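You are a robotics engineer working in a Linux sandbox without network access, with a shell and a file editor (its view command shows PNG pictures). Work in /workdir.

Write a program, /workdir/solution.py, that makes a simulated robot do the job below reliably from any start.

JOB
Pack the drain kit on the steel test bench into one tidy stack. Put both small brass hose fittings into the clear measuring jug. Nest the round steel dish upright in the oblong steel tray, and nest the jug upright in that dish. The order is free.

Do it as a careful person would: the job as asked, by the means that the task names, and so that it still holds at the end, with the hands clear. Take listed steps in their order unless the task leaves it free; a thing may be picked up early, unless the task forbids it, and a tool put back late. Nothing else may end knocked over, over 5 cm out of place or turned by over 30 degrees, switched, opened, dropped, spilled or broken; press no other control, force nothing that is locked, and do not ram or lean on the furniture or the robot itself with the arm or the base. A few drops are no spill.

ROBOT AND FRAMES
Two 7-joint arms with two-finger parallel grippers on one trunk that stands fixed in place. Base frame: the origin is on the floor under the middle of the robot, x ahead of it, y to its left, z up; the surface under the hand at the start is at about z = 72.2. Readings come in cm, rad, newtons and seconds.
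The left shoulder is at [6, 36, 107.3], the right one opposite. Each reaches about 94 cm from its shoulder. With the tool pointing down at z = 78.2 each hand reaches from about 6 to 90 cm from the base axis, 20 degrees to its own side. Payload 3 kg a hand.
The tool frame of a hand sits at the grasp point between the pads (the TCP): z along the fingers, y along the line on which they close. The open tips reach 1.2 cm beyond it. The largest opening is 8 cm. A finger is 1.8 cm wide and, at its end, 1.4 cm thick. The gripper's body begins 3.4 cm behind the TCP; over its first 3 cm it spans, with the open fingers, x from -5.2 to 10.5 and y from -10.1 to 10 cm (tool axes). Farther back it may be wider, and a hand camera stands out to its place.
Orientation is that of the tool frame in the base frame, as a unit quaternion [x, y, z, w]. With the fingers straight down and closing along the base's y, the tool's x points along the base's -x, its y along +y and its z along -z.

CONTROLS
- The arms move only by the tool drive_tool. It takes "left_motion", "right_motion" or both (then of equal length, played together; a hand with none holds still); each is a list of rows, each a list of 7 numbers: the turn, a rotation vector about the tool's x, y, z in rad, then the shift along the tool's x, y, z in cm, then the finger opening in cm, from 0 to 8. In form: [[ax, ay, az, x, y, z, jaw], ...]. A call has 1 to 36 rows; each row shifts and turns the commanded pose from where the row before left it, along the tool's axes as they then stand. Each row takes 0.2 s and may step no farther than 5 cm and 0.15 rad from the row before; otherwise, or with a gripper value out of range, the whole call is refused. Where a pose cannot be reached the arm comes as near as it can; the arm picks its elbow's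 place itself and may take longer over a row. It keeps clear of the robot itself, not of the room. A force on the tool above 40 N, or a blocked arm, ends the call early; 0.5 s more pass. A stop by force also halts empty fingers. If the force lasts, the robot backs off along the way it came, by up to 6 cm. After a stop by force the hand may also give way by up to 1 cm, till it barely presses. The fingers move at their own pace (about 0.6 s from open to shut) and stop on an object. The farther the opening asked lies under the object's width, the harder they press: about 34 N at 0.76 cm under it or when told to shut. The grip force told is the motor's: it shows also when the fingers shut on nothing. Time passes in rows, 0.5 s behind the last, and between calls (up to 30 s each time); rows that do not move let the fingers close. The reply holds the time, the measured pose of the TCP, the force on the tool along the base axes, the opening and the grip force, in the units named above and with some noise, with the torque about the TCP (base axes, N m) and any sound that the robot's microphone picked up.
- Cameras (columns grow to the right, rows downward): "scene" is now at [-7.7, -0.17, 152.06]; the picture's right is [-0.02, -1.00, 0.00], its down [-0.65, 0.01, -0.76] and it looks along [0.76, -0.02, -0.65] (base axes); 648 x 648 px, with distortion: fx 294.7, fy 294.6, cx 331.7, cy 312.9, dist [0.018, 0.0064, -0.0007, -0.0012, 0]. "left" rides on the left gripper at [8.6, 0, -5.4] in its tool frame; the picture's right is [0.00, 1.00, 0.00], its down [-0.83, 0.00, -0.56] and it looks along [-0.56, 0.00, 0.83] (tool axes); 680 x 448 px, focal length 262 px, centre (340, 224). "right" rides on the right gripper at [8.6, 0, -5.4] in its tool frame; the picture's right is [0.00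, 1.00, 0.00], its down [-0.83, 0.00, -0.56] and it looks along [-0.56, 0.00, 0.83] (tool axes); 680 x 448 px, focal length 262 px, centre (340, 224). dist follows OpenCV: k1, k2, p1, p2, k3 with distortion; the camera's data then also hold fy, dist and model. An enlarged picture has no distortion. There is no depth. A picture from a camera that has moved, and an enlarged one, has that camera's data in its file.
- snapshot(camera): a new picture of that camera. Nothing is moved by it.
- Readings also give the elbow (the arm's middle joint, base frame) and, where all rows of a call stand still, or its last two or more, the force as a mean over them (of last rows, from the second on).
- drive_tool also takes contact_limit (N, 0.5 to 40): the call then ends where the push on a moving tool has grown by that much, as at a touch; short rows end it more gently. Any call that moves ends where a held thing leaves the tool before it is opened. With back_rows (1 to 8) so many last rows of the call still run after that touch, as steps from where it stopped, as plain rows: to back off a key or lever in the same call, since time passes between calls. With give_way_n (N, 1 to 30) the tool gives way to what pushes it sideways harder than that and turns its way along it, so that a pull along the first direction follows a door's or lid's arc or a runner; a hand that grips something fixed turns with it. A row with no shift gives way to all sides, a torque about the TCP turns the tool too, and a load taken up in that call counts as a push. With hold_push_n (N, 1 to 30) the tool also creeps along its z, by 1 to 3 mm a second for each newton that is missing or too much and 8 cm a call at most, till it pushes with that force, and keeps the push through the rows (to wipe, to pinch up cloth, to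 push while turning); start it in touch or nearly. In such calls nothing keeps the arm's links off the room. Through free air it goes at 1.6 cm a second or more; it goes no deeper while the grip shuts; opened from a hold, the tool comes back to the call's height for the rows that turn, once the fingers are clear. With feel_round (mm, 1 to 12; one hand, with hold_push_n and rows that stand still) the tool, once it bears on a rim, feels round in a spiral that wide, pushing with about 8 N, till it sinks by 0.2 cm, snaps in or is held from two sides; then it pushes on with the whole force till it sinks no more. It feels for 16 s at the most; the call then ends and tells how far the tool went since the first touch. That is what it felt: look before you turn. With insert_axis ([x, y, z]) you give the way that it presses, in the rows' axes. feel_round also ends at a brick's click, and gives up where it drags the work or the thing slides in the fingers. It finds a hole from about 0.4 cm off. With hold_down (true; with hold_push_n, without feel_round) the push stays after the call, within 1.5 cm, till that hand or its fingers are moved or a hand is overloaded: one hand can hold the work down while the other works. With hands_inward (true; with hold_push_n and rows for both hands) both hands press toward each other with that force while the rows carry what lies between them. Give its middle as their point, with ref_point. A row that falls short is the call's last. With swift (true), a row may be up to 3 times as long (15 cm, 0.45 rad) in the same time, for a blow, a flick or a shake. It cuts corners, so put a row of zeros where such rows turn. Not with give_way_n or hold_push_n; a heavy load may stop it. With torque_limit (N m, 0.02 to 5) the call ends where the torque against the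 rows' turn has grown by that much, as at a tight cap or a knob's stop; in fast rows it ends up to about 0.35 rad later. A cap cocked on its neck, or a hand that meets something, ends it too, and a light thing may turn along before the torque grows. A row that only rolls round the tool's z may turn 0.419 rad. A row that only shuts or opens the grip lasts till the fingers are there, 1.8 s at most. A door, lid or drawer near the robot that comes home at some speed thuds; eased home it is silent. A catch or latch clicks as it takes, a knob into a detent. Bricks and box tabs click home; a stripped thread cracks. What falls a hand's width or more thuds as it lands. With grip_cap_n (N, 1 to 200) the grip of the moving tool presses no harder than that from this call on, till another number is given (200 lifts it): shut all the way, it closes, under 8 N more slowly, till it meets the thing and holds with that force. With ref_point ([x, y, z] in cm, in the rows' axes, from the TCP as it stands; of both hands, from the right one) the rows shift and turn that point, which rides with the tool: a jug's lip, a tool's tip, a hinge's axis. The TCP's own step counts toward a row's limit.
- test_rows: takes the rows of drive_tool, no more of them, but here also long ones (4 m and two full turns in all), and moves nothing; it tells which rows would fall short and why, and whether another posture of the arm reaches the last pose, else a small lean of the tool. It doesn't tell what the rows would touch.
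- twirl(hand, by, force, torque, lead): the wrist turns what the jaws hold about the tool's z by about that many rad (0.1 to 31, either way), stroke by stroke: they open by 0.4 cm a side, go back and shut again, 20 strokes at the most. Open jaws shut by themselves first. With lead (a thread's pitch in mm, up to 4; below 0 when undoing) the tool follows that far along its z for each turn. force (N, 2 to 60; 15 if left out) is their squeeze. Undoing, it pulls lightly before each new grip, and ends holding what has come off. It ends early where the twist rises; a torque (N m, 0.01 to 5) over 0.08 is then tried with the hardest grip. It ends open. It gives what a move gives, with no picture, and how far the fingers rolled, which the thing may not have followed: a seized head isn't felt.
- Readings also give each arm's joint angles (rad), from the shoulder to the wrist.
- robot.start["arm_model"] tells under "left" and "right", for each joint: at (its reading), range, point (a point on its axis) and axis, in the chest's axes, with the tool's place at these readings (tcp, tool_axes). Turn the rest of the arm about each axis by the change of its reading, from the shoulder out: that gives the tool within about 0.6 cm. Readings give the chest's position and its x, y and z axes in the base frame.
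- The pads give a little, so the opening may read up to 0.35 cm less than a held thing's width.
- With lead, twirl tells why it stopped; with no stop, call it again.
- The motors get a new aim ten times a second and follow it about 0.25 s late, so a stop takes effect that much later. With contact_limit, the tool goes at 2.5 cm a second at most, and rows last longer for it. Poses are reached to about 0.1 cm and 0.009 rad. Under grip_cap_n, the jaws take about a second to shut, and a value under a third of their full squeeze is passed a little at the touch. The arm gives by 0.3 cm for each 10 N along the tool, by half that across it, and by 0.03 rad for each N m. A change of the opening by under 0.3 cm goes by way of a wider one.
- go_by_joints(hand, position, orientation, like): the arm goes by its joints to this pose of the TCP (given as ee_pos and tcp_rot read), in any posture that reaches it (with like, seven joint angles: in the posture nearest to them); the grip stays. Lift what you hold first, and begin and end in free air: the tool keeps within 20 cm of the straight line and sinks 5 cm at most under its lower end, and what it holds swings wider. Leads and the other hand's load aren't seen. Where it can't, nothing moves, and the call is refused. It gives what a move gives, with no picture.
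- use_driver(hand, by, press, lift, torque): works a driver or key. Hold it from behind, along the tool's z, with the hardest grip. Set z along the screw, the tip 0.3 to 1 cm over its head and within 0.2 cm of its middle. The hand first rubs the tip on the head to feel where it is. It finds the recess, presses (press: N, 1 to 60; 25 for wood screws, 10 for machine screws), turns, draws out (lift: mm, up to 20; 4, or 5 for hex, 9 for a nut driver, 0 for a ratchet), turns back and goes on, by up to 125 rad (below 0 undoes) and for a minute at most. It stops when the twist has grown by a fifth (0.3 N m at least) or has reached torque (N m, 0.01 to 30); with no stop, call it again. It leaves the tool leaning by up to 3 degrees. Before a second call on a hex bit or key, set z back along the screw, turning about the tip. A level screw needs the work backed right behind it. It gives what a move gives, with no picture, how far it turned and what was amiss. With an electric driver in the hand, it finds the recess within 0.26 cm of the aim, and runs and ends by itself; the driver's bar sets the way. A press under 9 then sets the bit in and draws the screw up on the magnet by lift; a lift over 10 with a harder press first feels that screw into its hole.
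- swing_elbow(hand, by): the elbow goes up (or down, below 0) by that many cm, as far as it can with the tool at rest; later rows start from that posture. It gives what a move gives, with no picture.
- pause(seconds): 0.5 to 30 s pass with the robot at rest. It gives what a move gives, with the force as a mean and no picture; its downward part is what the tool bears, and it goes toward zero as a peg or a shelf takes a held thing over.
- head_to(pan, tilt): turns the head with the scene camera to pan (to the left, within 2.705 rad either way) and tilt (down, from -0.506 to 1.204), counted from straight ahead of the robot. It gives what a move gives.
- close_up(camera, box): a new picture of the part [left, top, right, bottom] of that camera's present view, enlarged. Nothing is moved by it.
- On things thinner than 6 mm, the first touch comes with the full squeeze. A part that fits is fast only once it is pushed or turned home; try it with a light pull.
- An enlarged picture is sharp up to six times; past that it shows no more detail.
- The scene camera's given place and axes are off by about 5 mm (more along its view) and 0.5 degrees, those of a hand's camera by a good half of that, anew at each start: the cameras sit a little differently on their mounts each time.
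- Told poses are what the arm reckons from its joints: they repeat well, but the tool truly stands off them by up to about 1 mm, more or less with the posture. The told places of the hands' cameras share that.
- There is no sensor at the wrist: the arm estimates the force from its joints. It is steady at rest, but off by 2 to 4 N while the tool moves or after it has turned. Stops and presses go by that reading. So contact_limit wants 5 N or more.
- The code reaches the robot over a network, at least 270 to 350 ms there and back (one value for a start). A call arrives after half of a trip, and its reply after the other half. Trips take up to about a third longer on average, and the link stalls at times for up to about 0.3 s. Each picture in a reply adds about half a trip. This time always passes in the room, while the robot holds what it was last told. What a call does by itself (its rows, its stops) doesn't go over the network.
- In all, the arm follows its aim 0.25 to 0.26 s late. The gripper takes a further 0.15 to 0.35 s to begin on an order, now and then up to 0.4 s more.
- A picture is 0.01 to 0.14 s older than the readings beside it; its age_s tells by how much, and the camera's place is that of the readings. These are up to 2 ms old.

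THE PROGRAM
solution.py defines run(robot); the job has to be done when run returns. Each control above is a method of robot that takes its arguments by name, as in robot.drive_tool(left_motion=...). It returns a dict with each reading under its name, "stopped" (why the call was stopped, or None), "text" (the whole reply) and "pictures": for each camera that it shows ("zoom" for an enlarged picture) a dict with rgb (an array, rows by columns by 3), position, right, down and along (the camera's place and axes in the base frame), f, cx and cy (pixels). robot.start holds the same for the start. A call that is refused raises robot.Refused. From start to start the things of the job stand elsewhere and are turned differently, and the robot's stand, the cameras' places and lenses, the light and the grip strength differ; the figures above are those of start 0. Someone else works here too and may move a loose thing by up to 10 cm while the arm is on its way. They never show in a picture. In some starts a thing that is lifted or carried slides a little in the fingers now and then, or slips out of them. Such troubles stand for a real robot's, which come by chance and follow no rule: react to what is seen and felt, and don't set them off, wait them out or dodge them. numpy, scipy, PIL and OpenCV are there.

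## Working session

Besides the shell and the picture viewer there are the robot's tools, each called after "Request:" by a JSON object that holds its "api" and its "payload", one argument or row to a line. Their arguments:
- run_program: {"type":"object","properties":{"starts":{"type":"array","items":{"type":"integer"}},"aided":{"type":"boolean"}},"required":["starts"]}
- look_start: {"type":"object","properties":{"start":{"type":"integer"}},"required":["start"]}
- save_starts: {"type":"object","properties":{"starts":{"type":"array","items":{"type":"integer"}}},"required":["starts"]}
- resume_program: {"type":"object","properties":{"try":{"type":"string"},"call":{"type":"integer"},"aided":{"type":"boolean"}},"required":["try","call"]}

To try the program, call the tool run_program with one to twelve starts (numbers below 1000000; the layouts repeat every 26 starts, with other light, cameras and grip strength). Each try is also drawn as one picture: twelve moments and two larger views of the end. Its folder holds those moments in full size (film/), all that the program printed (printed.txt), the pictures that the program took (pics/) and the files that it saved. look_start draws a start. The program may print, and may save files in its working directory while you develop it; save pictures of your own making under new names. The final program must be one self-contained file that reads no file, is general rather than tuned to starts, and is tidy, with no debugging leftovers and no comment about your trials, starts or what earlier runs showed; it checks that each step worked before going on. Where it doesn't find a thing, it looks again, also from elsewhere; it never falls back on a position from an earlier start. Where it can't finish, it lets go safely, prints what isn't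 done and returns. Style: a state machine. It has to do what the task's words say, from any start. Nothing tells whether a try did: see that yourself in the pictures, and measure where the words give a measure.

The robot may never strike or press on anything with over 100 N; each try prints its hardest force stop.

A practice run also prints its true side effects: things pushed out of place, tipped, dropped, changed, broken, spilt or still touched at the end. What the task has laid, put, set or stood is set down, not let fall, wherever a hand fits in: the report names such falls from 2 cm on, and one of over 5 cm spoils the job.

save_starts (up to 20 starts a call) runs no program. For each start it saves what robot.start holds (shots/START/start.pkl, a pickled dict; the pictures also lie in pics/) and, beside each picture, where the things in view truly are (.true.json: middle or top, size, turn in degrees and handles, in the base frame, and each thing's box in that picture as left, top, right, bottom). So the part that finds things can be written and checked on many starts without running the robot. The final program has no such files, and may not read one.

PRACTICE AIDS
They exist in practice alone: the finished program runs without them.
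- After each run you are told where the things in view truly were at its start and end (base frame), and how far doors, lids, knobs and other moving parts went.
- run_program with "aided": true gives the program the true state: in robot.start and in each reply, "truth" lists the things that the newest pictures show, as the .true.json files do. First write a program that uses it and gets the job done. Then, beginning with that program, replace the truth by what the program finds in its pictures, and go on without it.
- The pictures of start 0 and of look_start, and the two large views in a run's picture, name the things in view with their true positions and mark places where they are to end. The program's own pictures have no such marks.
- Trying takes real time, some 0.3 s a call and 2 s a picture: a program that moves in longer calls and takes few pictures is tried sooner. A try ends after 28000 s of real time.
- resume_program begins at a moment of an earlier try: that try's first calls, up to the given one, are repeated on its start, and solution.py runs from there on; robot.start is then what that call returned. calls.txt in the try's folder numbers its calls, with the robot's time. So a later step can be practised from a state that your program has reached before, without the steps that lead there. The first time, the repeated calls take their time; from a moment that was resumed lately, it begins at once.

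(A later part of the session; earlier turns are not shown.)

```bash
cd /workdir && cat parts/3_shapes.py parts/4_find.py
```

```text
# ---------------------------------------------------------------- the hand and its grips

def finger_boxes(jaw):
    right = np.array([[[-0.9, 0, -1.0], [0.9, 1.5, 1.2]], [[-0.9, 0, -3.6], [0.9, 2.6, -1.0]]]) + [0, jaw / 2, 0]
    return np.concatenate([right, np.sort(right * [1, -1, 1], axis=1)])


def hand_boxes(jaw):
    """The hand as boxes in the tool frame, each by its low and its high corner."""
    return np.concatenate([finger_boxes(jaw), [[[-2.4, -10.2, -7], [2.4, 10.2, -3.5]],
                                               [[-3.1, -10.2, -11], [3.1, 10.2, -7]],
                                               [[-5.2, -1.7, -8.1], [0, 1.7, -4.3]],
                                               [[0, -1.6, -9], [10.4, 1.6, -4.8]],
                                               [[-4.5, -4.5, -30], [4.5, 4.5, -11]],
                                               [[-4, 0, -15.5], [4, 9, -11]]]])


def lowest_point(tool, jaw):
    return (tool @ np.vstack([corners(box) for box in hand_boxes(jaw)]))[:, 2].min()


@dataclass
class Grip:
    """A pose of the tool, the opening with which it goes in there, and how awkward that is."""
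    tool: Pose
    jaw: float
    cost: float


def pinches(radius, z, flare, easy_lean):
    """Grips on a wall that crosses +x: with the camera on either side, and leaning along the wall by steps."""
    return [Grip(Pose([radius, 0, z + 0.02 * abs(lean)], pointing(90 * side, 0, flare * side) @ turn("y", lean)),
                 3.0, (lean / easy_lean) ** 2)
            for side in (1, -1) for lean in (0, -12, 12, -24, 24)]


def clasps():
    """Grips round a small thing; for tight corners the hand also lies low, rolls, goes off centre or stops short."""
    plain = lattice(range(-40, 31, 10), [0], [0], [0])
    cornered = lattice((35, -50, -60), (0, -12, 12), (0, -1.4, 1.4), (0.4, 1.1))
    grips = []
    for lean, roll, aside, short in np.vstack([plain, cornered]):
        tool, jaw = Pose(R=pointing(90, lean, roll)), 5.2 + 2 * abs(aside)
        grips.append(Grip(tool.shifted([aside, -short * np.sign(lean), max(1.8, 0.55 - lowest_point(tool, jaw))]), jaw,
                          min((lean / 25) ** 2, 3.5) + abs(roll) / 10 + abs(aside) / 2 + 2 * short ** 2))
    return grips


# ---------------------------------------------------------------- what the things look like

def with_tangents(points, closed=True):
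    ahead = np.roll(points, -1, axis=0) - np.roll(points, 1, axis=0) if closed else np.gradient(points, axis=0)
    return np.hstack([points, ahead / length(ahead)[:, None]])


def segment(start, end, spacing):
    return with_tangents(polyline([start, end], spacing), closed=False)


def rounded_rectangle(half_x, half_y, radius, z):
    arc = ring(radius, z, 32)
    bends = np.vstack([arc[np.arange(8 * k, 8 * k + 9) % 32] + [sx * (half_x - radius), sy * (half_y - radius), 0]
                       for k, (sx, sy) in enumerate([(1, 1), (-1, 1), (-1, -1), (1, -1)])])
    return polyline(np.vstack([bends, bends[:1]]), 0.5)[:-1]


def hoop(radius, along, count=48):
    """A ring about the x axis."""
    return ring(radius, along, count)[:, [2, 0, 1]]


class Shape:
    """A kind of thing, about the middle of its foot."""
    levels = ()                    # level, sharp edges: rows of a point and its tangent
    yaws = (0,)                    # the turns that a search has to try
    skin = NO_POINTS               # points all over its surface
    grips = ()                     # ways to hold it
    sides = ()                     # the turns about its axis at which those grips fit, each with a cost
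    sag = 0.0                      # how far it droops from a pinch
    seat = 0.0                     # the height at which it takes what is put into it
    held_gap, let_go = (0.06, 1.3), 2.2
    good_share = 0.35

    @property
    def reach(self):
        return length(self.skin[:, :2]).max()

    def sagging(self, hold):
        """A tool pose in the thing's frame as it becomes when the thing droops from the fingers."""
        return hold.turned(np.radians(self.sag) * toward(heading(hold.p) + 90))

    def cues(self):
        """What a search goes by: rows at one height, the chart's field there, and the multiple of their direction."""
        return [(level, Chart.edges, 2) for level in self.levels]

    def edges(self, eye):
        """The edges that show from a place given in the thing's own frame."""
        return np.vstack(self.levels)


class Pads(Shape):
    """The outline of the dark finger pads in the tool frame, as the hand's own camera sees it."""

    def __init__(self, jaw):
        path = np.array([[0.96, 0.2, 0.9], [0.96, 0.9, 0.9], [0.96, 0.9, -0.5], [-0.96, 0.9, -0.5], [-0.96, 0.2, -0.5]])
        paths = [(path + [0, jaw / 2, 0]) * [1, side, 1] for side in (1, -1)]
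        self.levels = (np.vstack([segment(a, b, 0.1)[1:-1] for path in paths for a, b in zip(path, path[1:])]),)


class Bench(Shape):
    """The bench top and the motor bolted to it, about the middle of the front edge; x points to the wall."""
    depth, half_width = 57.0, 76.0
    motor = Pose([14.1, -24.8, 11.2], turn("z", 14))
    yaws, good_share = range(-70, 71, 2), 0.15

    def __init__(self):
        outline = np.array([[0, -1, 0], [1, -1, 0], [1, 1, 0], [0, 1, 0], [0, -1, 0]]) * [self.depth, self.half_width, 0]
        self.levels = (np.vstack([segment(a, b, 1.5) for a, b in zip(outline, outline[1:])]),)
        body = [hoop(11 if along < 3 else 10.5, along) for along in np.arange(0, 35, 1.5)]
        face = [hoop(radius, 0) for radius in (3, 5, 7, 9)]
        lugs = [hoop(1.6, along, 8) + middle for along in (0, 1.5, 3) for middle in hoop(11.2, 0, 8)[1::2]]
        shaft = [hoop(radius, along, 8) for along in range(-5, 0) for radius in (0.6, 1.4)]
        terminals = filled([[6, 9.5, -4.8], [17.5, 17, 5.5]], 1.5)
        feet = filled([[4.5, -11, -11], [24, 11, -9.5]], 1.5)
        lifting_eye = filled([[12, -0.5, 11], [17, 0.5, 14]], 1.5)
        cable = polyline([[17.5, 13, 0.5], [23, 13, 0.5], [44, 11, 10]], 1.0)
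        self.motor_parts = [self.motor @ np.vstack(part)
                            for part in (body + face, lugs, shaft, terminals, feet, lifting_eye, cable)]
        self.skin = np.vstack(self.motor_parts)
        back, wall_boxes, side = [[58, -80, 0], [58, 99, 30]], [[50, -80, 30], [50, 99, 70]], [[-40, 99, 0], [58, 99, 70]]
        self.walls = np.vstack([filled(wall, 4) for wall in (back, wall_boxes, side)])

    def motor_at(self, pose):
        return [pose @ part for part in self.motor_parts]

    def cues(self):
        body = self.motor @ np.vstack([lattice(range(6, 28, 3), range(-6, 7, 3), [3]), lattice((9, 12, 15), (9, 12), [3])])
        return [(self.levels[0], Chart.warming, 1), (with_tangents(body), Chart.coldness, 0)]

    def edges(self, eye):
        flange = [with_tangents(self.motor @ hoop(radius, along))
                  for radius, along in ((10.5, 0.8), (7.0, 0.2)) if (self.motor.inverse() @ eye)[0] < -8]
        return np.vstack([*self.levels, *flange])


class Tray(Shape):
    """x is across the tray, y along it."""
    height, seat, good_share = 3.44, 2.3, 0.45
    yaws = range(0, 180, 5)

    def __init__(self):
        rim = rounded_rectangle(6.5, 8.97, 1.4, self.height)
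        self.levels = (with_tangents(rim),)
        self.skin = np.vstack([rim, rim[::2] * [1, 1, 0.5], rim[::2] * [1, 1, 0]])

    def cues(self):
        return super().cues() + [(with_tangents(rounded_rectangle(6.1, 8.6, 1.2, 0.6))[::2], Chart.edges, 2)]


class Dish(Shape):
    height, radius, seat, sag, let_go = 4.2, 7.5, 1.4, 7.5, 1.6

    def __init__(self):
        self.levels = (with_tangents(ring(self.radius, 4.15, 144)), with_tangents(ring(6.32, 1.25, 72)))
        self.flank = with_tangents(ring(6.5, 1.22, 216))
        self.skin = np.vstack([ring(self.radius, self.height), ring(6.9, 2.6, 48), ring(6.4, 0.9, 36), ring(4, 0, 18)])
        self.grips, self.sides = pinches(6.9, 3.1, 13, easy_lean=14), [(side, 0) for side in range(0, 360, 15)]

    def past_rim(self, edges, eye):
        """How far outside the rim the lines of sight to these edges pass."""
        sight = eye - edges[:, :3]
        return length(edges[:, :2] + sight[:, :2] * (self.height - edges[:, 2:3]) / np.maximum(sight[:, 2:], 0.1)) - self.radius

    def edges(self, eye):
        """From as low down as the camera of the hand that holds the dish, the foot of the near wall shows too."""
        (rim, floor), flank = self.levels, self.flank
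        facing = (eye[2] < 11.5) & ((eye - flank[:, :3]) * flank[:, :3] @ [1, 1, 0] > 2 * (eye[2] - flank[:, 2]))
        return np.vstack([rim, floor[self.past_rim(floor, eye) < -0.6], flank[facing & (self.past_rim(flank, eye) > 0.3)]])


class Jug(Shape):
    """x points to the handle, -x to the spout."""
    height, radius, foot_radius, seat, good_share = 14.5, 5.95, 4.9, 10.3, 0.3
    yaws = range(0, 360, 10)

    def __init__(self):
        rim = ring(6.0 + 1.2 * np.exp(-(np.linspace(-180, 180, 90, endpoint=False) / 15) ** 2), self.height, 90)
        handle = [np.array([[6.2, y, 13.1], [8.9, y, 13.1], [9.9, y, 11.5], [9.3, y, 4.0]]) for y in (-0.95, 0.95)]
        self.levels = (with_tangents(rim), with_tangents(ring(4.95, 0.3, 48)),
                       np.vstack([segment(*edge[:2], 0.3) for edge in handle]))
        self.skin = np.vstack([rim, *(ring(self.foot_radius + 0.075 * z, z, 24) for z in range(0, 14, 2)),
                               *(polyline(edge, 0.8) for edge in handle)])
        self.grips = pinches(5.6, 12.25, 4, easy_lean=11)
        self.sides = [(sign * side, ((side - 85) / 45) ** 2) for sign in (1, -1) for side in range(45, 136, 15)]

    @staticmethod
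    def weight_with(brass):
        """Where the weight bears with the fittings' middle at that point; the handle adds a little."""
        return np.array([0.55, 0.55, 0]) * brass + [0.2, 0, 0]

    def edges(self, eye):
        flare = (self.radius - self.foot_radius) / self.height
        graze = (self.foot_radius + flare * eye[2]) / max(length(eye[:2]), 1e-6)
        if graze > 0.98:
            return np.vstack(self.levels)
        rim, foot, handle = self.levels
        flanks = [segment(*((self.foot_radius + flare * z) * toward(heading(eye) + off) + z * UP for z in (0.8, 11.5)), 0.5)
                  for off in np.degrees(np.arccos(graze)) * np.array([-1, 1])]
        return np.vstack([rim, foot[foot[:, :2] @ eye[:2] > 0], handle, *flanks])


class Fitting(Shape):
    """A hexagon with a flat toward x, under a threaded end with a bore."""
    yaws = range(0, 60, 5)
    skin = np.vstack([ring(1.9, 0, 8), ring(1.9, 1.7, 8), ring(1.4, 3.5, 8)])
    grips = clasps()
    sides = [(side, 3 * np.sin(np.radians(3 * side)) ** 2) for side in range(0, 360, 10)]
    held_gap, let_go = (1.5, 4.7), 4.6

    def __init__(self, across_flats, hexagon_z, height, thread, bore):
        self.height, self.thread = height, thread
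        nooks = ring(across_flats / np.sqrt(3), 0, 12)[1::2]
        flats = np.vstack([segment(a, b, 0.15)[1:-1] for a, b in zip(nooks, np.roll(nooks, -1, axis=0))])
        lower, upper = (flats + [0, 0, z, 0, 0, 0] for z in hexagon_z)
        self.levels = (lower, upper, with_tangents(ring(thread, height, 30)), with_tangents(ring(bore, height, 30)))

    def edges(self, eye):
        lower, upper, *rings = self.levels
        facing = (np.cross(lower[:, 3:], UP) * (eye - lower[:, :3])).sum(axis=1) > 0
        behind = upper[:, :2] @ eye[:2] < -0.75 * length(upper[:, :2]) * length(eye[:2])
        return np.vstack([lower[facing], upper[~behind], *rings])


BENCH, TRAY, DISH, JUG = Bench(), Tray(), Dish(), Jug()
UNION, NIPPLE = Fitting(3.4, (0.05, 1.55), 3.0, 1.35, 0.92), Fitting(3.0, (1.15, 2.2), 3.6, 1.0, 0.72)


# ---------------------------------------------------------------- finding outlines in pictures

def search(shape, views, chart, count=3, slack=0.5):
    """The best few upright poses of a shape on a chart, by the match of edge directions."""
    rows, columns = chart.points.shape[:2]
    margin = int(max(length(level[:, :2]).max() for level in shape.levels) / chart.cell)
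    size = [fft.next_fast_len(n + margin) for n in (rows, columns)]
    cues = shape.cues()
    spectra = [fft.fft2(ndimage.gaussian_filter(sum(field(chart, view, level[0, 2]) for view in views),
                                                slack / chart.cell), size) for level, field, _ in cues]
    best, best_yaw = np.full((rows, columns), -np.inf), np.zeros((rows, columns))
    for yaw in shape.yaws:
        product = 0
        for (level, _, multiple), spectrum in zip(cues, spectra):
            spots = np.round(level[:, :3] @ turn("z", yaw).T / chart.cell).astype(int)
            across = np.radians(heading(level[:, 3:].T) + yaw + 90)
            template = np.zeros(size, np.complex64)
            np.add.at(template, (spots[:, 1], spots[:, 0]), np.exp(1j * multiple * across))
            product = product + spectrum * fft.fft2(template).conj()
        score = fft.ifft2(product).real[:rows, :columns]
        best_yaw[score > best] = yaw
        best = np.maximum(best, score)
    peaks = np.argwhere(best == ndimage.maximum_filter(best, size=int(6 * slack / chart.cell) | 1))
    peaks = sorted(map(tuple, peaks), key=lambda cell: -best[cell])[:count]
    return [Pose(chart.points[cell], chart.frame.R @ turn("z", best_yaw[cell])) for cell in peaks]


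def probe(shape, pose, view, reach):
    """Looks across each projected edge point, up to reach cm away, for an edge that runs the same way.

    Gives the points, their normals in the picture, the edges' offsets, their strengths and the pixels per cm.
    """
    edges = shape.edges(pose.inverse() @ view.eye)
    points = pose @ edges[:, :3]
    pixels = view.project(points)
    along = view.project(points + 0.05 * edges[:, 3:] @ pose.R.T) - pixels
    seen = view.shows(pixels) & (view.depth(points) > 2)
    if seen.sum() < 3:
        return None
    points, pixels, along = points[seen], pixels[seen], along[seen]
    along /= np.maximum(length(along), 1e-9)[:, None]
    normal = along[:, ::-1] * [1, -1]
    scale = view.focal[0] / view.depth(points)
    step = np.maximum(reach * scale / 10, 0.5)[:, None, None, None]
    stride = np.clip(0.1 * scale, 0.7, 2.5)[:, None, None, None]
    patch = view.sample(view.grey, pixels[:, None, None]
                        + np.arange(-20, 21)[:, None, None] * step * normal[:, None, None]
                        + np.arange(-3, 4)[:, None] * stride * along[:, None, None])
    slope = ndimage.gaussian_filter1d(patch.mean(axis=2), 1.3, axis=1, order=1)
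    power = ndimage.gaussian_filter1d(slope ** 2, 1.6, axis=1)
    noise = (0.2 * view.grain) ** 2
    strength = power / (power + 2 * ndimage.gaussian_filter1d(power, 7, axis=1) + 3 * noise)
    index = np.arange(10, 31)
    peak = index[np.argmax((strength * power ** 0.1)[:, index] * np.exp(-((index - 20) / 14) ** 2), axis=1)]
    before, at, after = (power[np.arange(len(peak)), peak + k] for k in (-1, 0, 1))
    shift = np.clip(0.5 * (after - before) / np.maximum(2 * at - before - after, 1e-9), -1, 1)
    offset = (peak - 20 + shift) * step[:, 0, 0, 0]
    return points, normal, offset, strength[np.arange(len(peak)), peak], scale


AS_TOLD = (0.4, 0.4, 0.4, 0.3, 0.3, 0.3)
ON_BENCH = (3, 3, 0.25, 0.3, 0.3, 20)
SEATED = (1, 1, 0.3, 1, 1, 20)
IN_HAND = (0.5, 0.5, 0.5, 8, 8, 8)
LOOSE = (3, 3, 3, 15, 15, 20)
WIDE, CLOSE, NARROW = (1.2, 0.8, 0.5, 0.3, 0.2), (0.6, 0.4, 0.3, 0.2), (0.5, 0.3, 0.2)


@dataclass
class Match:
    pose: Pose
    share: float
    seen: float

    @property
    def score(self):
        return self.share * min(1.0, self.seen / 0.7)


def fit(shape, guess, views, spread=ON_BENCH, reaches=WIDE, pivot=(0, 0, 0)):
    """Pulls a shape's edges on to the pictures' edges.

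    spread is the doubt in the x, y and z of a pivot on the thing, and in the turns about it.
    """
    pose = guess
    doubt = np.concatenate([spread[:3], np.radians(spread[3:])])
    for reach in np.repeat(reaches, 2):
        rows, misses, trust = [], [], []
        for points, normal, offset, strength, scale, view in (
                (*found, view) for view in views if (found := probe(shape, pose, view, reach))):
            pull = np.stack([((view.project(points + 0.01 * axis) - view.project(points)) * normal).sum(axis=1)
                             for axis in np.eye(3)], axis=1) / 0.01
            unit = np.maximum(0.35 * reach * scale, 1.0)
            rows.append(np.hstack([pull, np.cross(points - pose @ pivot, pull)]) / unit[:, None])
            misses.append(offset / unit)
            trust.append(np.clip(strength / 0.4, 0, 1) ** 2)
        if not rows:
            return Match(guess, 0.0, 0.0)
        rows, misses, trust = np.vstack(rows), np.concatenate(misses), np.concatenate(trust)
        drift = np.concatenate([pose @ pivot - guess @ pivot, guess.rotvec_to(pose)])
        change, weight = np.zeros(6), trust
        for _ in range(4):
            change = np.linalg.solve(0.3 * rows.T @ (rows * weight[:, None]) + np.diag(doubt ** -2),
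                                     0.3 * rows.T @ (misses * weight) - drift / doubt ** 2)
            weight = trust / (1 + (misses - rows @ change) ** 2) ** 2
        pose = (pose @ Pose(pivot)).shifted(change[:3]).turned(change[3:]) @ Pose(pivot).inverse()
    total = len(shape.edges(pose.inverse() @ views[0].eye))
    stretches = np.array([part.mean() for part in np.array_split(weight, min(10, len(weight)))])
    return Match(pose, float(np.exp(np.log(stretches + 0.1).mean()) - 0.1), len(weight) / total)


# ---------------------------------------------------------------- finding things by colour

def bench_tone(view, bench):
    """The warmth, redness and lightness of the bare bench top in this picture."""
    points = bench @ lattice(np.arange(2, BENCH.depth, 1.5), np.arange(2 - BENCH.half_width, BENCH.half_width, 1.5), [0])
    pixels = view.project(points[view.depth(points) > 1])
    pixels = pixels[view.shows(pixels)] if len(pixels) else pixels
    if len(pixels) < 10:
        raise Mishap("the bench top does not show")
    tones = np.stack([view.sample(layer, pixels) for layer in (view.warmth, view.redness, view.grey)], axis=1)
    low, high = np.percentile(tones[:, 0], (50, 85))
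    return np.median(tones[(tones[:, 0] >= low) & (tones[:, 0] <= high)], axis=0)


def brass_cells(view, chart, bench, height):
    """Where on the chart the picture shows brass, and how much warmer than the bench it is everywhere."""
    warmth, redness, _ = bench_tone(view, bench)
    pixels = chart.pixels(view, height)
    warmer, redder = view.sample(view.warmth, pixels) - warmth, view.sample(view.redness, pixels) - redness
    return (warmer > 0.13) & (redder < 0.55 * warmer) & view.shows(pixels), warmer


def brass_spots(view, chart, bench, height=1.6):
    """The middle and the width of each patch of brass, as if it lay at that height over the chart.

    Orange plastic is far warmer than brass. The brass ends of other tools are thinner than a fitting and join
    something black: such patches count as narrower.
    """
    brass, warmer = brass_cells(view, chart, bench, height)
    span = int(1.1 / chart.cell)
    black = (warmer < -0.17) & view.without(*BENCH.motor_at(bench)).shows(chart.pixels(view, height))
    by_black = ndimage.binary_dilation(ndimage.binary_erosion(black, iterations=span), iterations=2 * span + 2)
    brass = ndimage.binary_opening(ndimage.binary_closing(brass, iterations=2), iterations=2)
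    spots = []
    for outline in cv2.findContours(np.uint8(brass), cv2.RETR_EXTERNAL, cv2.CHAIN_APPROX_SIMPLE)[0]:
        patch = cv2.fillConvexPoly(np.zeros(brass.shape, np.uint8), cv2.convexHull(outline), 1) > 0
        width, extent = np.sort(cv2.minAreaRect(outline)[1]) * chart.cell
        if np.percentile(warmer[patch], 75) > 0.2 and np.percentile(warmer[patch], 90) < 0.58 and extent < 10:
            spots.append((chart.points[patch].mean(axis=0), width - min(0.6, 10 * by_black[patch].mean())))
    return spots


def find_clutter(views, bench):
    """Points on the other things that lie about: those that look black or gaudy from every side."""
    chart = Chart(bench, (1, 1 - BENCH.half_width), (BENCH.depth, BENCH.half_width), 1.0)
    strange = []
    for view in views:
        warmth, redness, light = bench_tone(view, bench)
        mask = ((view.warmth < warmth - 0.17) & (view.grey < 0.9 * light)) | (view.redness > redness + 0.09)
        strange.append(np.float32(ndimage.binary_closing(ndimage.binary_opening(mask), iterations=3)))
    points, layer = [], True
    for height in range(1, 11):
        pixels = [chart.pixels(view, height) for view in views]
        shown = np.array([view.shows(at) for view, at in zip(views, pixels)])
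        plain = np.array([view.sample(mask, at) < 0.5 for view, mask, at in zip(views, strange, pixels)])
        layer = layer & ~(plain & shown).any(axis=0) & (shown.sum(axis=0) >= 2)
        layer = ndimage.binary_opening(layer, np.ones((2, 2)))
        points.append(chart.points[layer] + height * UP)
    return np.vstack(points)
```

```bash
cd /workdir && cat parts/5_arm.py parts/6_room.py
```

```text
# ---------------------------------------------------------------- the robot

class Chain:
    """The joints of one arm."""

    def __init__(self, start, side):
        model = start["arm_model"][side]
        chest = Pose(start["chest position"], np.transpose(start["chest axes"]))
        self.rest, self.limits = np.array(model["at"]), np.array(model["range"])
        self.points, self.axes = chest @ model["point"], model["axis"] @ chest.R.T
        self.tool = chest @ Pose(model["tcp"], np.transpose(model["tool_axes"]))
        self.shoulder = self.points[0]

    def forward(self, angles):
        """For rows of joint angles: the joints' places and axes, and the tool's place and orientation."""
        p, R = np.zeros((len(angles), 3)), np.tile(np.eye(3), (len(angles), 1, 1))
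        places, axes = [], []
        for point, axis, change in zip(self.points, self.axes, (angles - self.rest).T):
            places.append(p + R @ point)
            axes.append(R @ axis)
            R = Rotation.from_rotvec(axes[-1] * change[:, None]).as_matrix() @ R
            p = places[-1] - R @ point
        return np.stack(places, axis=1), np.stack(axes, axis=1), p + R @ self.tool.p, R @ self.tool.R

    def solve(self, poses, angles):
        """Joint angles near the given ones for each pose, and each posture's strain (infinite where out of reach)."""
        places, frames = np.array([pose.p for pose in poses]), np.array([pose.R for pose in poses])
        low, high = self.limits.T
        middle = (low + high) / 2
        for rounds_left in range(40, 0, -1):
            joints, axes, p, R = self.forward(angles)
            miss = np.hstack([places - p, 30 * Rotation.from_matrix(frames @ R.transpose(0, 2, 1)).as_rotvec()])
            effect = np.concatenate([np.cross(axes, p[:, None] - joints), 30 * axes], axis=2).transpose(0, 2, 1)
            untwist = -(angles * [0, 0, 0.5, 0, 0.15, 0, 0] * (rounds_left > 6))[..., None]
            pull = np.linalg.solve(effect @ effect.transpose(0, 2, 1) + 10 * np.eye(6), miss[..., None] - effect @ untwist)
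            step = (untwist + effect.transpose(0, 2, 1) @ pull)[..., 0]
            angles = angles + step / np.maximum(1, length(step)[:, None] / 0.5)
            angles[:, 6] = middle[6] + np.radians(wrap(np.degrees(angles[:, 6] - middle[6])))
            angles[:, :6] = np.clip(angles[:, :6], low[:6], high[:6])
        spare = np.minimum(np.minimum(angles - low, high - angles).min(axis=1), angles[:, 3] - 0.5)
        strain = (np.maximum(0, 0.6 - spare) / 0.3) ** 2 + angles[:, 2] ** 2 + 0.3 * angles[:, 4] ** 2
        return angles, np.where((length(miss) < 0.1) & (spare > 0.1), strain, np.inf)

    def postures(self, poses):
        """The easiest elbow-up posture for each pose; for a tool that lies low the forearm may roll either way."""
        rolls = (0, -2, 2) if min(pose.tilt for pose in poses) < 138 else (0,)
        seeds = np.array([[np.radians(heading(pose.p - self.shoulder)) * np.sign(self.axes[0, 2]), 0.3, 0, 1.7,
                           roll * (pose.tilt < 138), 1.0, -0.8] for roll in rolls for pose in poses])
        angles, strain = self.solve(list(poses) * len(rolls), seeds)
        best = strain.reshape(len(rolls), -1).argmin(axis=0) * len(poses) + np.arange(len(poses))
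        return angles[best], strain[best]


class Link:
    """Passes calls on to the robot and keeps the latest readings."""

    def __init__(self, robot):
        self.robot, self.readings = robot, dict(robot.start)

    def call(self, control, **arguments):
        try:
            reply = getattr(self.robot, control)(**arguments)
        except self.robot.Refused as refusal:
            raise Mishap(f"{control} was refused: {refusal}") from refusal
        self.readings.update(reply)
        return reply


class Arm:
    STEP, TURN, ROWS = 4.5, 0.13, 36
    CAMERA = (8.6, 0, -5.4)
    GENTLY = {"step": 1.0, "contact_limit": 15}
    HOMES = {"left": (30, 47, 112), "right": (20, -62, 112)}

    def __init__(self, link, side):
        self.link, self.side = link, side
        self.chain = Chain(link.readings, side)
        self.first_view, self.first_pose = View(link.readings["pictures"][side]), self.pose
        self.mount_error = self.find_mount_error()
        self.jaw = 8.0
        self.home = Pose(self.HOMES[side], pointing(0))
        self.home_angles = self.chain.postures([self.home])[0][0]
        self.base = Pose(self.chain.shoulder)
        self.column = polyline([self.chain.shoulder - 33 * UP, self.chain.shoulder], 2)
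        self.parked = polyline([*self.chain.forward(self.home_angles[None])[0][0], self.home.p], 2)

    def reading(self, name):
        return np.array(self.link.readings[f"{self.side}_{name}"], float)

    @property
    def pose(self):
        return Pose(self.reading("ee_pos"), Rotation.from_quat(self.reading("tcp_rot")).as_matrix())

    @property
    def gap(self):
        return float(self.reading("finger_gap"))

    def find_mount_error(self):
        """The camera sits a little off its told place: by as much as it sees the hand's own pads off theirs."""
        best = max((fit(Pads(self.gap), self.pose @ Pose(guess), [self.first_view], AS_TOLD, (0.4, 0.25, 0.15, 0.1))
                    for guess in lattice(*3 * [(-0.3, 0.3)])), key=lambda match: match.share)
        return self.pose.inverse() @ best.pose if best.share > 0.6 else Pose()

    def own_view(self, picture):
        return View(picture).moved(self.pose @ self.mount_error.inverse() @ self.pose.inverse())

    def box_around(self, points):
        """The part of the hand camera's present picture that holds these points, or None if too little of them shows."""
        points = self.first_pose @ self.pose.inverse() @ points
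        pixels = np.clip(self.first_view.project(points), 0, self.first_view.grey.shape[::-1])
        low, high = pixels.min(axis=0), pixels.max(axis=0)
        return None if (high - low).min() < 20 else [int(edge) for edge in (*low, *high)]

    def solids(self):
        """The arm as it stands, as convex solids."""
        joints = self.chain.forward(self.reading("joint angles")[None])[0][0]
        ball = np.vstack([ring(7.5 * np.cos(a), 7.5 * np.sin(a), 8) for a in (-1.1, -0.4, 0.4, 1.1)])
        return ([self.pose @ corners(box) for box in hand_boxes(self.gap)]
                + [np.vstack([a + ball, b + ball]) for a, b in zip(joints[1:], joints[2:])])

    def drive(self, rows, **options):
        for first in range(0, len(rows), self.ROWS):
            motion = {f"{self.side}_motion": np.array(rows[first:first + self.ROWS], float).tolist()}
            stopped = self.link.call("drive_tool", **motion, **options)["stopped"]
            if stopped:
                raise Mishap(f"the {self.side} arm stopped: {stopped}")

    def rows_to(self, waypoints, step, turn):
        """Rows that go straight from one pose to the next, by at most step cm and turn rad each."""
        rows, here = [], self.pose
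        for goal in waypoints:
            spin = here.R.T @ here.rotvec_to(goal)
            count = int(max(length(goal.p - here.p) / step, length(spin) / turn)) + 1
            rows += [[*spin / count, *(goal.p - here.p) / count @ here.blend(goal, k / count).R, self.jaw]
                     for k in range(count)]
            here = goal
        return np.array(rows).tolist()

    def can_follow(self, way, onward):
        """Asks the robot whether the arm gets along a way and then to some onward poses."""
        way = [way[k] for k in np.unique(np.linspace(0, len(way) - 1, self.ROWS - len(onward)).astype(int))]
        rows = self.rows_to([*way, *onward], np.inf, np.inf)
        return "fall short" not in self.link.call("test_rows", **{f"{self.side}_motion": rows})["text"]

    def move(self, *waypoints, step=STEP, **options):
        self.drive(self.rows_to(waypoints, step, min(self.TURN, 0.05 * step)), **options)
        if length(self.pose.p - waypoints[-1].p) > 0.8 or length(self.pose.rotvec_to(waypoints[-1])) > 0.07:
            raise Mishap(f"the {self.side} arm fell short")

    def swing(self, goal):
        """Through free air by the joints, into the elbow-up posture."""
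        self.link.call("go_by_joints", hand=self.side, position=goal.p.tolist(),
                       orientation=Rotation.from_matrix(goal.R).as_quat().tolist(),
                       like=self.chain.postures([goal])[0][0].tolist())

    def set_jaw(self, opening):
        self.jaw = opening
        self.drive([[0, 0, 0, 0, 0, 0, opening]])

    def touch_down(self, depth, relief):
        """Sinks by small steps until the hand bears relief newtons less; tells whether it did within that depth."""
        still, borne = [0, 0, 0, 0, 0, 0, self.jaw], []
        for _ in range(int(depth / 0.12)):
            self.drive([[0, 0, 0, *(-0.12 * UP @ self.pose.R), self.jaw], still, still, still])
            borne.append(self.reading("mean force")[2])
            if borne[-1] > np.median(borne[-6:]) + relief:
                return True
        return False


# ---------------------------------------------------------------- planning

@dataclass(eq=False)
class Thing:
    name: str
    shape: Shape
    pose: Pose = None

    @property
    def skin(self):
        return self.pose @ self.shape.skin

    @property
    def seat(self):
        return Pose(self.pose @ [0, 0, self.shape.seat], turn("z", self.pose.yaw))


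@dataclass
class Plan(Grip):
    """A grip with the arm that makes it, the pose from which it goes in, and the joint angles there."""
    arm: Arm
    hover: Pose
    angles: np.ndarray


def hand_clearance(grip, points):
    """The least distance from some points to all the space that the hand takes on its way in along its z."""
    boxes = hand_boxes(grip.jaw)
    boxes[:, 0, 2] -= 25
    local = grip.tool.inverse() @ points
    local = local[(np.abs(local[:, :2]) < 13).all(axis=1) & (local[:, 2] < 4)]
    outside = np.maximum(boxes[:, None, 0] - local, local - boxes[:, None, 1])
    return length(np.maximum(outside, 0)).min(initial=2.5)


class Room:
    """The space over the bench, for a hand that has to go right up to some things and to keep away from the others."""
    MARGIN, HEADROOM = 3, 2.0
    LOW, CELLS = np.array([-40, -160]), (220, 320)
    HAND = np.vstack([filled(box, 2.5) for box in hand_boxes(6.0)])

    def __init__(self, bench, arms, clutter, near=(), others=(), unsure=()):
        """Routes give the unsure things a wide berth: they may have been moved since they were seen."""
        self.bench = bench
        self.robot = {arm: KDTree(np.vstack([arm.column, other.column, other.parked]))
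                      for arm, other in itertools.permutations(arms)}
        self.near = np.vstack([NO_POINTS, *(thing.skin for thing in near)])
        tall = clutter[:, 2] > BENCH_Z + 3.5
        solid, self.vague = np.vstack([bench @ BENCH.skin, clutter[~tall], *(thing.skin for thing in others)]), clutter[tall]
        self.firm = np.vstack([solid, bench @ BENCH.walls])
        self.tree = KDTree(self.firm)
        berths = [Pose(thing.pose.p) @ ring(radius, thing.shape.height)
                  for thing in unsure for radius in np.arange(2, thing.shape.reach + 8, 3)]
        points = np.vstack([solid, self.vague, self.near, *berths])
        tops = np.full(self.CELLS, BENCH_Z + 1)
        np.maximum.at(tops, self.cell(points), points[:, 2])
        span = np.arange(-self.MARGIN, self.MARGIN + 1)
        self.tops = ndimage.grey_dilation(tops, footprint=np.hypot(span, span[:, None]) <= self.MARGIN)

    def cell(self, points):
        return tuple(np.clip(np.round(points[:, :2] - self.LOW).astype(int), 0, np.subtract(self.CELLS, 1)).T)

    def lift_needed(self, points):
        return max(0.0, (self.tops[self.cell(points)] + self.HEADROOM - points[:, 2]).max())

    def drawn_back(self, tool, at_least):
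        """The tool drawn back along its z until no part of the hand is under or close beside anything."""
        return next((pose for pose in map(tool.backed, range(at_least, 30))
                     if self.lift_needed(pose @ self.HAND) < self.HEADROOM), tool.backed(30))

    def hover(self, tool):
        """Where the hand looks at the work before it goes in; a hand that lies low has less room behind it."""
        return self.drawn_back(tool, 14 if tool.tilt > 140 else 8)

    def crowding(self, grip, load):
        gap = hand_clearance(grip, self.firm)
        if len(load):
            gap = min(gap, self.tree.query(grip.tool @ load)[0].min() - 0.5)
        if gap < 0.35 or lowest_point(grip.tool, grip.jaw) < BENCH_Z + 0.3 or hand_clearance(grip, self.near) < 0.25:
            return np.inf
        return 2 * (2.5 - gap) ** 2 + max(0, 2 - hand_clearance(grip, self.vague)) ** 2

    def cheapest(self, arm, grips, load=NO_POINTS, bound=np.inf):
        """The least awkward of some grips that the arm can make; load holds points in the tool frame."""
        grips = sorted((grip for grip in grips if length(grip.tool.p - arm.chain.shoulder) < 96), key=lambda grip: grip.cost)
        best = None
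        for first in range(0, len(grips), 72):
            batch = [replace(grip, cost=grip.cost + self.crowding(grip, load))
                     for grip in grips[first:first + 72] if grip.cost < bound]
            batch = [grip for grip in batch if grip.cost < bound]
            if not batch:
                continue
            hovers = [self.hover(grip.tool) for grip in batch]
            down, strain_down = arm.chain.postures([grip.tool for grip in batch])
            up, strain_up = arm.chain.solve(hovers, down)
            joints = arm.chain.forward(down)[0]
            forearm_gap = self.tree.query(np.linspace(joints[:, 3], joints[:, 5], 6))[0].min(axis=0)
            robot_gap = self.robot[arm].query([hover @ self.HAND[::7] for hover in hovers])[0].min(axis=1)
            costs = ([grip.cost for grip in batch] + np.maximum(strain_down, strain_up)
                     + (np.maximum(0, 11 - forearm_gap) / 2) ** 2 + (np.maximum(0, 17 - robot_gap) / 2.5) ** 2)
            costs[(forearm_gap < 7) | (robot_gap < 11) | (np.abs(up - down).max(axis=1) > 1.3)] = np.inf
            k = costs.argmin()
            if costs[k] < bound:
                best, bound = Plan(batch[k].tool, batch[k].jaw, costs[k], arm, hovers[k], up[k]), costs[k]
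        return best

    def routes(self, arm, goal, angles, pace, load=NO_POINTS, upright=None):
        """Clear ways to a place straight above the goal, where the joints are near the given angles; the lowest first.

        load holds points, and upright a pose that has to stay level, both in the tool frame.
        """
        start, now, body = arm.pose, arm.reading("joint angles"), np.vstack([self.HAND, load])
        angles = arm.chain.solve([goal], angles[None])[0][0]
        shares = np.linspace(0, 1, 3 + int(max(length(goal.p - start.p), 20 * np.abs(angles - now).max()) / pace))
        frames = [Pose(R=R) for R in arm.chain.forward(now + np.outer(shares, angles - now))[3]]
        if upright:
            frames = [(frame @ upright).levelled() @ upright.inverse() for frame in frames]
        routes = []
        for bulge in lattice((0, -8, 8, 18), (0, -10, 10), [0]) @ self.bench.R.T:
            poses = [Pose(start.p + share * (goal.p - start.p) + np.sin(np.pi * share) * bulge, frame.R)
                     for share, frame in zip(shares, frames)]
            poses[0], poses[-1] = start, goal
            z = ndimage.maximum_filter1d([pose.p[2] + self.lift_needed(pose @ body) for pose in poses], 3)
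            z = np.minimum(np.maximum.accumulate(z), np.maximum.accumulate(z[::-1])[::-1])
            poses = [pose.shifted((level - pose.p[2]) * UP) for pose, level in zip(poses, z)]
            inward = (self.bench.inverse() @ [pose.p for pose in poses])[:, 0]
            if inward.max() < max(inward[0], inward[-1], 30) + 1:
                routes.append((z.max() + 0.5 * length(bulge) + bool(len(load)) * max(0, 5 - inward.min()), poses))
        return [poses for _, poses in sorted(routes, key=lambda entry: entry[0])]

    def route(self, arm, goal, angles, onward=(), **details):
        """The first of these ways along which the arm gets to the goal and to some onward poses."""
        for poses in self.routes(arm, goal, angles, **details):
            if arm.can_follow(poses, [goal, *onward]):
                return poses
        raise Mishap(f"the {arm.side} arm finds no way there")

    def free_spots(self, radius):
        """Places on the bench with room around them for a thing of that radius."""
        spots = self.bench @ lattice(np.arange(max(6, radius), 35, 2.5), np.arange(-40, BENCH.half_width - 10, 2.5), [0])
        taken = KDTree(np.vstack([self.firm, self.vague])[:, :2])
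        return spots[taken.query(spots[:, :2])[0] > radius + 2.5]
```

```bash
cd /workdir && cat parts/7_scene.py
```

```text
# ---------------------------------------------------------------- keeping track of the things

def on_bench(pose):
    return pose.tilt < 5 and pose.height < 1.0


def apart(one, other):
    return length((one.p - other.p)[:2])


class Scene:
    """What is known of the bench and the things on it, and the looking that keeps it up to date."""
    FITTING_WIDTH = 2.4

    def __init__(self, link, arms):
        self.link, self.arms = link, arms
        self.bench, self.clutter = None, NO_POINTS
        self.tray, self.dish, self.jug = Thing("tray", TRAY), Thing("dish", DISH), Thing("jug", JUG)
        self.vessels = [self.jug, self.dish, self.tray]
        self.loose_fittings = []
        self.doubtful = []             # lesser patches of brass, which may be fittings as well
        self.lookalikes = []           # places where a close look showed no fitting
        self.jug_weight = np.zeros(3)  # where the weight of the filled jug bears, in its own frame

    def room(self, near=(), without=(), unsure=()):
        things = [thing for thing in self.vessels + self.loose_fittings if thing.pose and thing not in without]
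        return Room(self.bench, self.arms, self.clutter, [thing for thing in things if thing in near],
                    [thing for thing in things if thing not in near], unsure)

    def stacked_with(self, thing):
        return [thing] + [vessel for vessel in self.vessels if vessel is not thing and apart(vessel.pose, thing.pose) < 5]

    def view(self, picture, camera):
        """A picture with the robot's own arms masked out."""
        view = next((arm.own_view(picture) for arm in self.arms if arm.side == camera), None) or View(picture)
        for arm in self.arms:
            fingers = [arm.pose @ corners(box) for box in finger_boxes(arm.gap)]
            view = view.without(*(fingers if arm.side == camera else arm.solids()))
        return view

    def snapshot(self, camera):
        return self.view(self.link.call("snapshot", camera=camera)["pictures"][camera], camera)

    def close_up(self, arm, thing, margin=2.5):
        box = arm.box_around(np.vstack([thing.skin + offset for offset in ring(margin, 0, 6)]))
        if box is None:
            return self.snapshot(arm.side)
        return self.view(self.link.call("close_up", camera=arm.side, box=box)["pictures"]["zoom"], arm.side)

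    def uncovered(self, view, thing):
        """The view without what may hide a vessel: the motor, and for the tray also the dish."""
        covers = [self.dish.skin] if thing is self.tray and self.dish.pose else []
        return view.without(*BENCH.motor_at(self.bench), *covers)

    def find_bench(self, views):
        guess = search(BENCH, views, Chart(standing((0, 0)), (-20, -140), (160, 160), 1.0), 1, 1.0)[0]
        return self.settle_bench(guess, views)

    def settle_bench(self, guess, views):
        """Refines the bench's pose; tells whether the pictures bear it out."""
        matches = {slide: fit(BENCH, guess @ Pose([0, slide, 0]), views, (2, 3, 0.1, 0.1, 0.1, 2), (2.5, 1.5, 1, 0.7))
                   for slide in (-8, -4, 0, 4, 8)}
        best = matches[max(matches, key=lambda slide: matches[slide].share - 0.005 * abs(slide))]
        self.bench = standing(best.pose.p, best.pose.yaw)
        return best.share > BENCH.good_share

    def in_dish(self, pose):
        return bool(self.dish.pose and apart(pose, self.dish.pose) < DISH.radius - 2)

    def resting(self, place, yaw=0.0):
        """The pose of a fitting that stands at that place: on the bench, or in the dish."""
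        return standing(place, yaw, self.dish.seat.height if self.in_dish(Pose(place)) else 0.0)

    def expected(self, thing):
        """Where a vessel is likely to be: where it was, or settled into the vessel under it."""
        if thing.pose is None:
            return []
        if thing is self.jug and self.in_dish(thing.pose):
            within = self.dish.pose.inverse() @ thing.pose
            return [self.dish.pose @ Pose([*within.p[:2], DISH.seat], turn("z", within.yaw))]
        if thing is self.dish and self.tray.pose and apart(thing.pose, self.tray.pose) < 5:
            slipped = [self.tray.pose @ Pose([1.8 * side, 0, 1.35], turn("y", -14 * side)) for side in (1, -1)]
            return [thing.pose, self.tray.seat, *slipped]
        return [thing.pose]

    def match(self, thing, view, guesses):
        """The best fit from any of these guesses; what nearly stands on the bench is taken to stand there.

        The dish may also lie at any slant, if that fits clearly better.
        """
        tries = [(guess, ON_BENCH if on_bench(guess) else SEATED, 0.0) for guess in guesses]
        tries += [(guess, LOOSE, 0.05) for guess in guesses if thing is self.dish]
        best = max(((fit(thing.shape, guess, [view], spread, reaches), handicap)
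                    for guess, spread, handicap in tries for reaches in (WIDE, NARROW)),
                   key=lambda entry: entry[0].score - entry[1])[0]
        if on_bench(best.pose):
            best = fit(thing.shape, standing(best.pose.p, best.pose.yaw), [view], ON_BENCH, NARROW)
            best.pose = standing(best.pose.p, best.pose.yaw)
        return best

    def search_near(self, thing, view, distance):
        heights = {0.0} if on_bench(thing.pose) else {0.0, min(thing.pose.height, 4.0)}
        half = np.full(2, distance + thing.shape.reach)
        return [pose for height in heights
                for pose in search(thing.shape, [view], Chart(standing(thing.pose.p, 0, height), -half, half, 0.3), 3, 0.4)]

    def confirm(self, arm, thing, afresh=False):
        """Looks closely where a vessel should be; tells whether it is there, and takes over its pose if so."""
        view = self.uncovered(self.close_up(arm, thing), thing)
        match = self.match(thing, view, self.expected(thing) + (self.search_near(thing, view, 3) if afresh else []))
        faint = thing is self.jug and self.in_dish(match.pose) and not on_bench(match.pose)
        found = match.share > thing.shape.good_share * (0.65 if faint else 1) and match.seen > 0.2
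        if found:
            thing.pose = match.pose
        return found

    def pick_out(self, thing, candidates):
        """Has the arms look closely at their likeliest candidates for a vessel until one holds up."""
        known = thing.pose
        for arm, match in sorted(candidates, key=lambda candidate: -candidate[1].score)[:3]:
            thing.pose = match.pose
            if self.confirm(arm, thing, afresh=True):
                return
        thing.pose = known
        raise Mishap(f"the {thing.name} is not to be seen")

    def look(self, arm, thing):
        if thing in self.loose_fittings:
            self.look_at_fitting(arm, thing)
        elif not self.confirm(arm, thing):
            view = self.uncovered(self.snapshot(arm.side), thing)
            self.pick_out(thing, [(arm, self.match(thing, view, [guess])) for guess in self.search_near(thing, view, 14)])

    @staticmethod
    def fit_in_hand(arm, thing, hold, view):
        """A vessel may have drooped, swung about the pads or slid down since it was held so."""
        def merit(match):
            found = match.pose.inverse() @ arm.pose
            return match.share - 0.25 * length(hold.rotvec_to(found)) - 0.03 * length(found.p - hold.p)

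        changes = np.vstack([lattice([0], (0, -2, 2, -6, 6, -12, 12), (0, 0.7, 1.4)), lattice((-2, 2, -5, 5), [0], [0])])
        holds = [hold.shifted(slide * UP) @ Pose(R=turn("xy", (droop, swing))) for droop, swing, slide in changes]
        best = max((fit(thing.shape, arm.pose @ held.inverse(), [view], IN_HAND, CLOSE, held.p) for held in holds), key=merit)
        if best.share < 0.75 * thing.shape.good_share:
            raise Mishap(f"the {thing.name} does not hang in the hand as it should")
        thing.pose = best.pose

    def look_in_hand(self, arm, thing, hold):
        thing.pose = arm.pose @ hold.inverse()
        self.fit_in_hand(arm, thing, hold, self.close_up(arm, thing))
        risen = (thing.pose @ hold.p - arm.pose.p) @ UP
        thing.pose = thing.pose.shifted(-max(0, risen - 0.3) * UP)

    def perch_for(self, arm, hold):
        """The tool pose that sets the held dish level on the middle of the tray, both measured in one picture."""
        view = self.snapshot(arm.side)
        self.fit_in_hand(arm, self.dish, hold, view)
        tray = fit(TRAY, self.tray.pose, [view.without(self.dish.skin)], ON_BENCH, CLOSE)
        if tray.share < 0.35:
            raise Mishap("the tray does not show under the dish")
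        return Pose(tray.pose.p + TRAY.seat * UP, self.dish.pose.levelled().R) @ self.dish.pose.inverse() @ arm.pose

    def brass(self, view, chart):
        """The place and the width of each patch of brass outside the jug that might be a fitting."""
        inside = JUG.foot_radius + 2 * self.jug.pose.height
        return [(Thing("fitting", UNION, self.resting(place)), width) for place, width in brass_spots(view, chart, self.bench)
                if width > 1.4 and apart(Pose(place), self.jug.pose) > inside]

    def letdowns(self, spot):
        return sum(apart(spot.pose, place) < 3 for place in self.lookalikes)

    def look_at_fitting(self, arm, fitting):
        """Takes the nearest brass that has a fitting's outline or, as when it lies on its side, at least its width."""
        others = [other for other in self.loose_fittings if other is not fitting]
        spots = self.brass(self.snapshot(arm.side), Chart(Pose(fitting.pose.p), (-15, -15), (15, 15), 0.12))
        for spot, width in sorted(spots, key=lambda entry: apart(entry[0].pose, fitting.pose))[:3]:
            if any(apart(spot.pose, other.pose) < 2.5 for other in others):
                continue
            view, chart = self.close_up(arm, spot), Chart(spot.pose, (-3.5, -3.5), (3.5, 3.5), 0.08)
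            match, shape = max(((fit(shape, guess, [view], reaches=(0.3, 0.2, 0.12)), shape) for shape in (UNION, NIPPLE)
                                for guess in search(shape, [view], chart, 2, 0.15)), key=lambda entry: entry[0].score)
            if match.score > shape.good_share and apart(match.pose, spot.pose) < 1.8:
                fitting.shape, fitting.pose = shape, self.resting(match.pose.p, match.pose.yaw)
                return
            if width > self.FITTING_WIDTH:
                fitting.pose = self.resting(spot.pose.p, fitting.pose.yaw)
                return
        self.lookalikes.append(fitting.pose)
        raise Mishap("no fitting shows there from close by")

    def look_into_jug(self, arm):
        """Tells how many fittings show on the jug's floor, and notes where their weight lies."""
        chart = Chart(Pose(self.jug.pose.p), (-6, -6), (6, 6), 0.1)
        brass = brass_cells(self.snapshot(arm.side), chart, self.bench, 2.0)[0] & (length(chart.points - self.jug.pose.p) < 6)
        brass = ndimage.binary_fill_holes(ndimage.binary_opening(brass, iterations=2))
        count = int(np.digitize(brass.sum() * chart.cell ** 2, (3, 12.5)))
        if count:
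            self.jug_weight = JUG.weight_with(self.jug.pose.inverse() @ chart.points[brass].mean(axis=0))
        return count

    def survey(self, overview):
        """Finds everything anew with both hands' cameras; overview is a picture from the head."""
        views = {arm: self.snapshot(arm.side) for arm in self.arms}
        if not self.settle_bench(self.bench, list(views.values())):
            self.bench = None
            raise Mishap("the bench is not where it seemed to be")
        chart = Chart(self.bench, (-8, -84), (65, 84), 0.4)
        for thing in (self.dish, self.tray, self.jug):
            clear = {arm: self.uncovered(view, thing) for arm, view in views.items()}
            guesses = self.expected(thing) + search(thing.shape, clear.values(), chart, 4)
            self.pick_out(thing, [max(((arm, self.match(thing, view, [guess])) for arm, view in clear.items()),
                                      key=lambda candidate: candidate[1].score) for guess in guesses])
        chart = Chart(self.bench, (-2, -BENCH.half_width), (BENCH.depth - 6, BENCH.half_width), 0.15)
        self.loose_fittings, self.doubtful = [], []
        for spot, width in sorted((entry for view in views.values() for entry in self.brass(view, chart)), key=lambda entry: -entry[1]):
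            if all(apart(spot.pose, other.pose) > 3 for other in self.loose_fittings + self.doubtful):
                (self.loose_fittings if width > self.FITTING_WIDTH and not self.letdowns(spot) else self.doubtful).append(spot)
        self.doubtful.sort(key=self.letdowns)
        clutter = find_clutter([view.without(*BENCH.motor_at(self.bench)) for view in (*views.values(), overview)], self.bench)
        known = np.vstack([self.bench @ BENCH.skin, *(thing.skin for thing in self.vessels + self.loose_fittings)])
        self.clutter = clutter[KDTree(known).query(clutter)[0] > 2]
```

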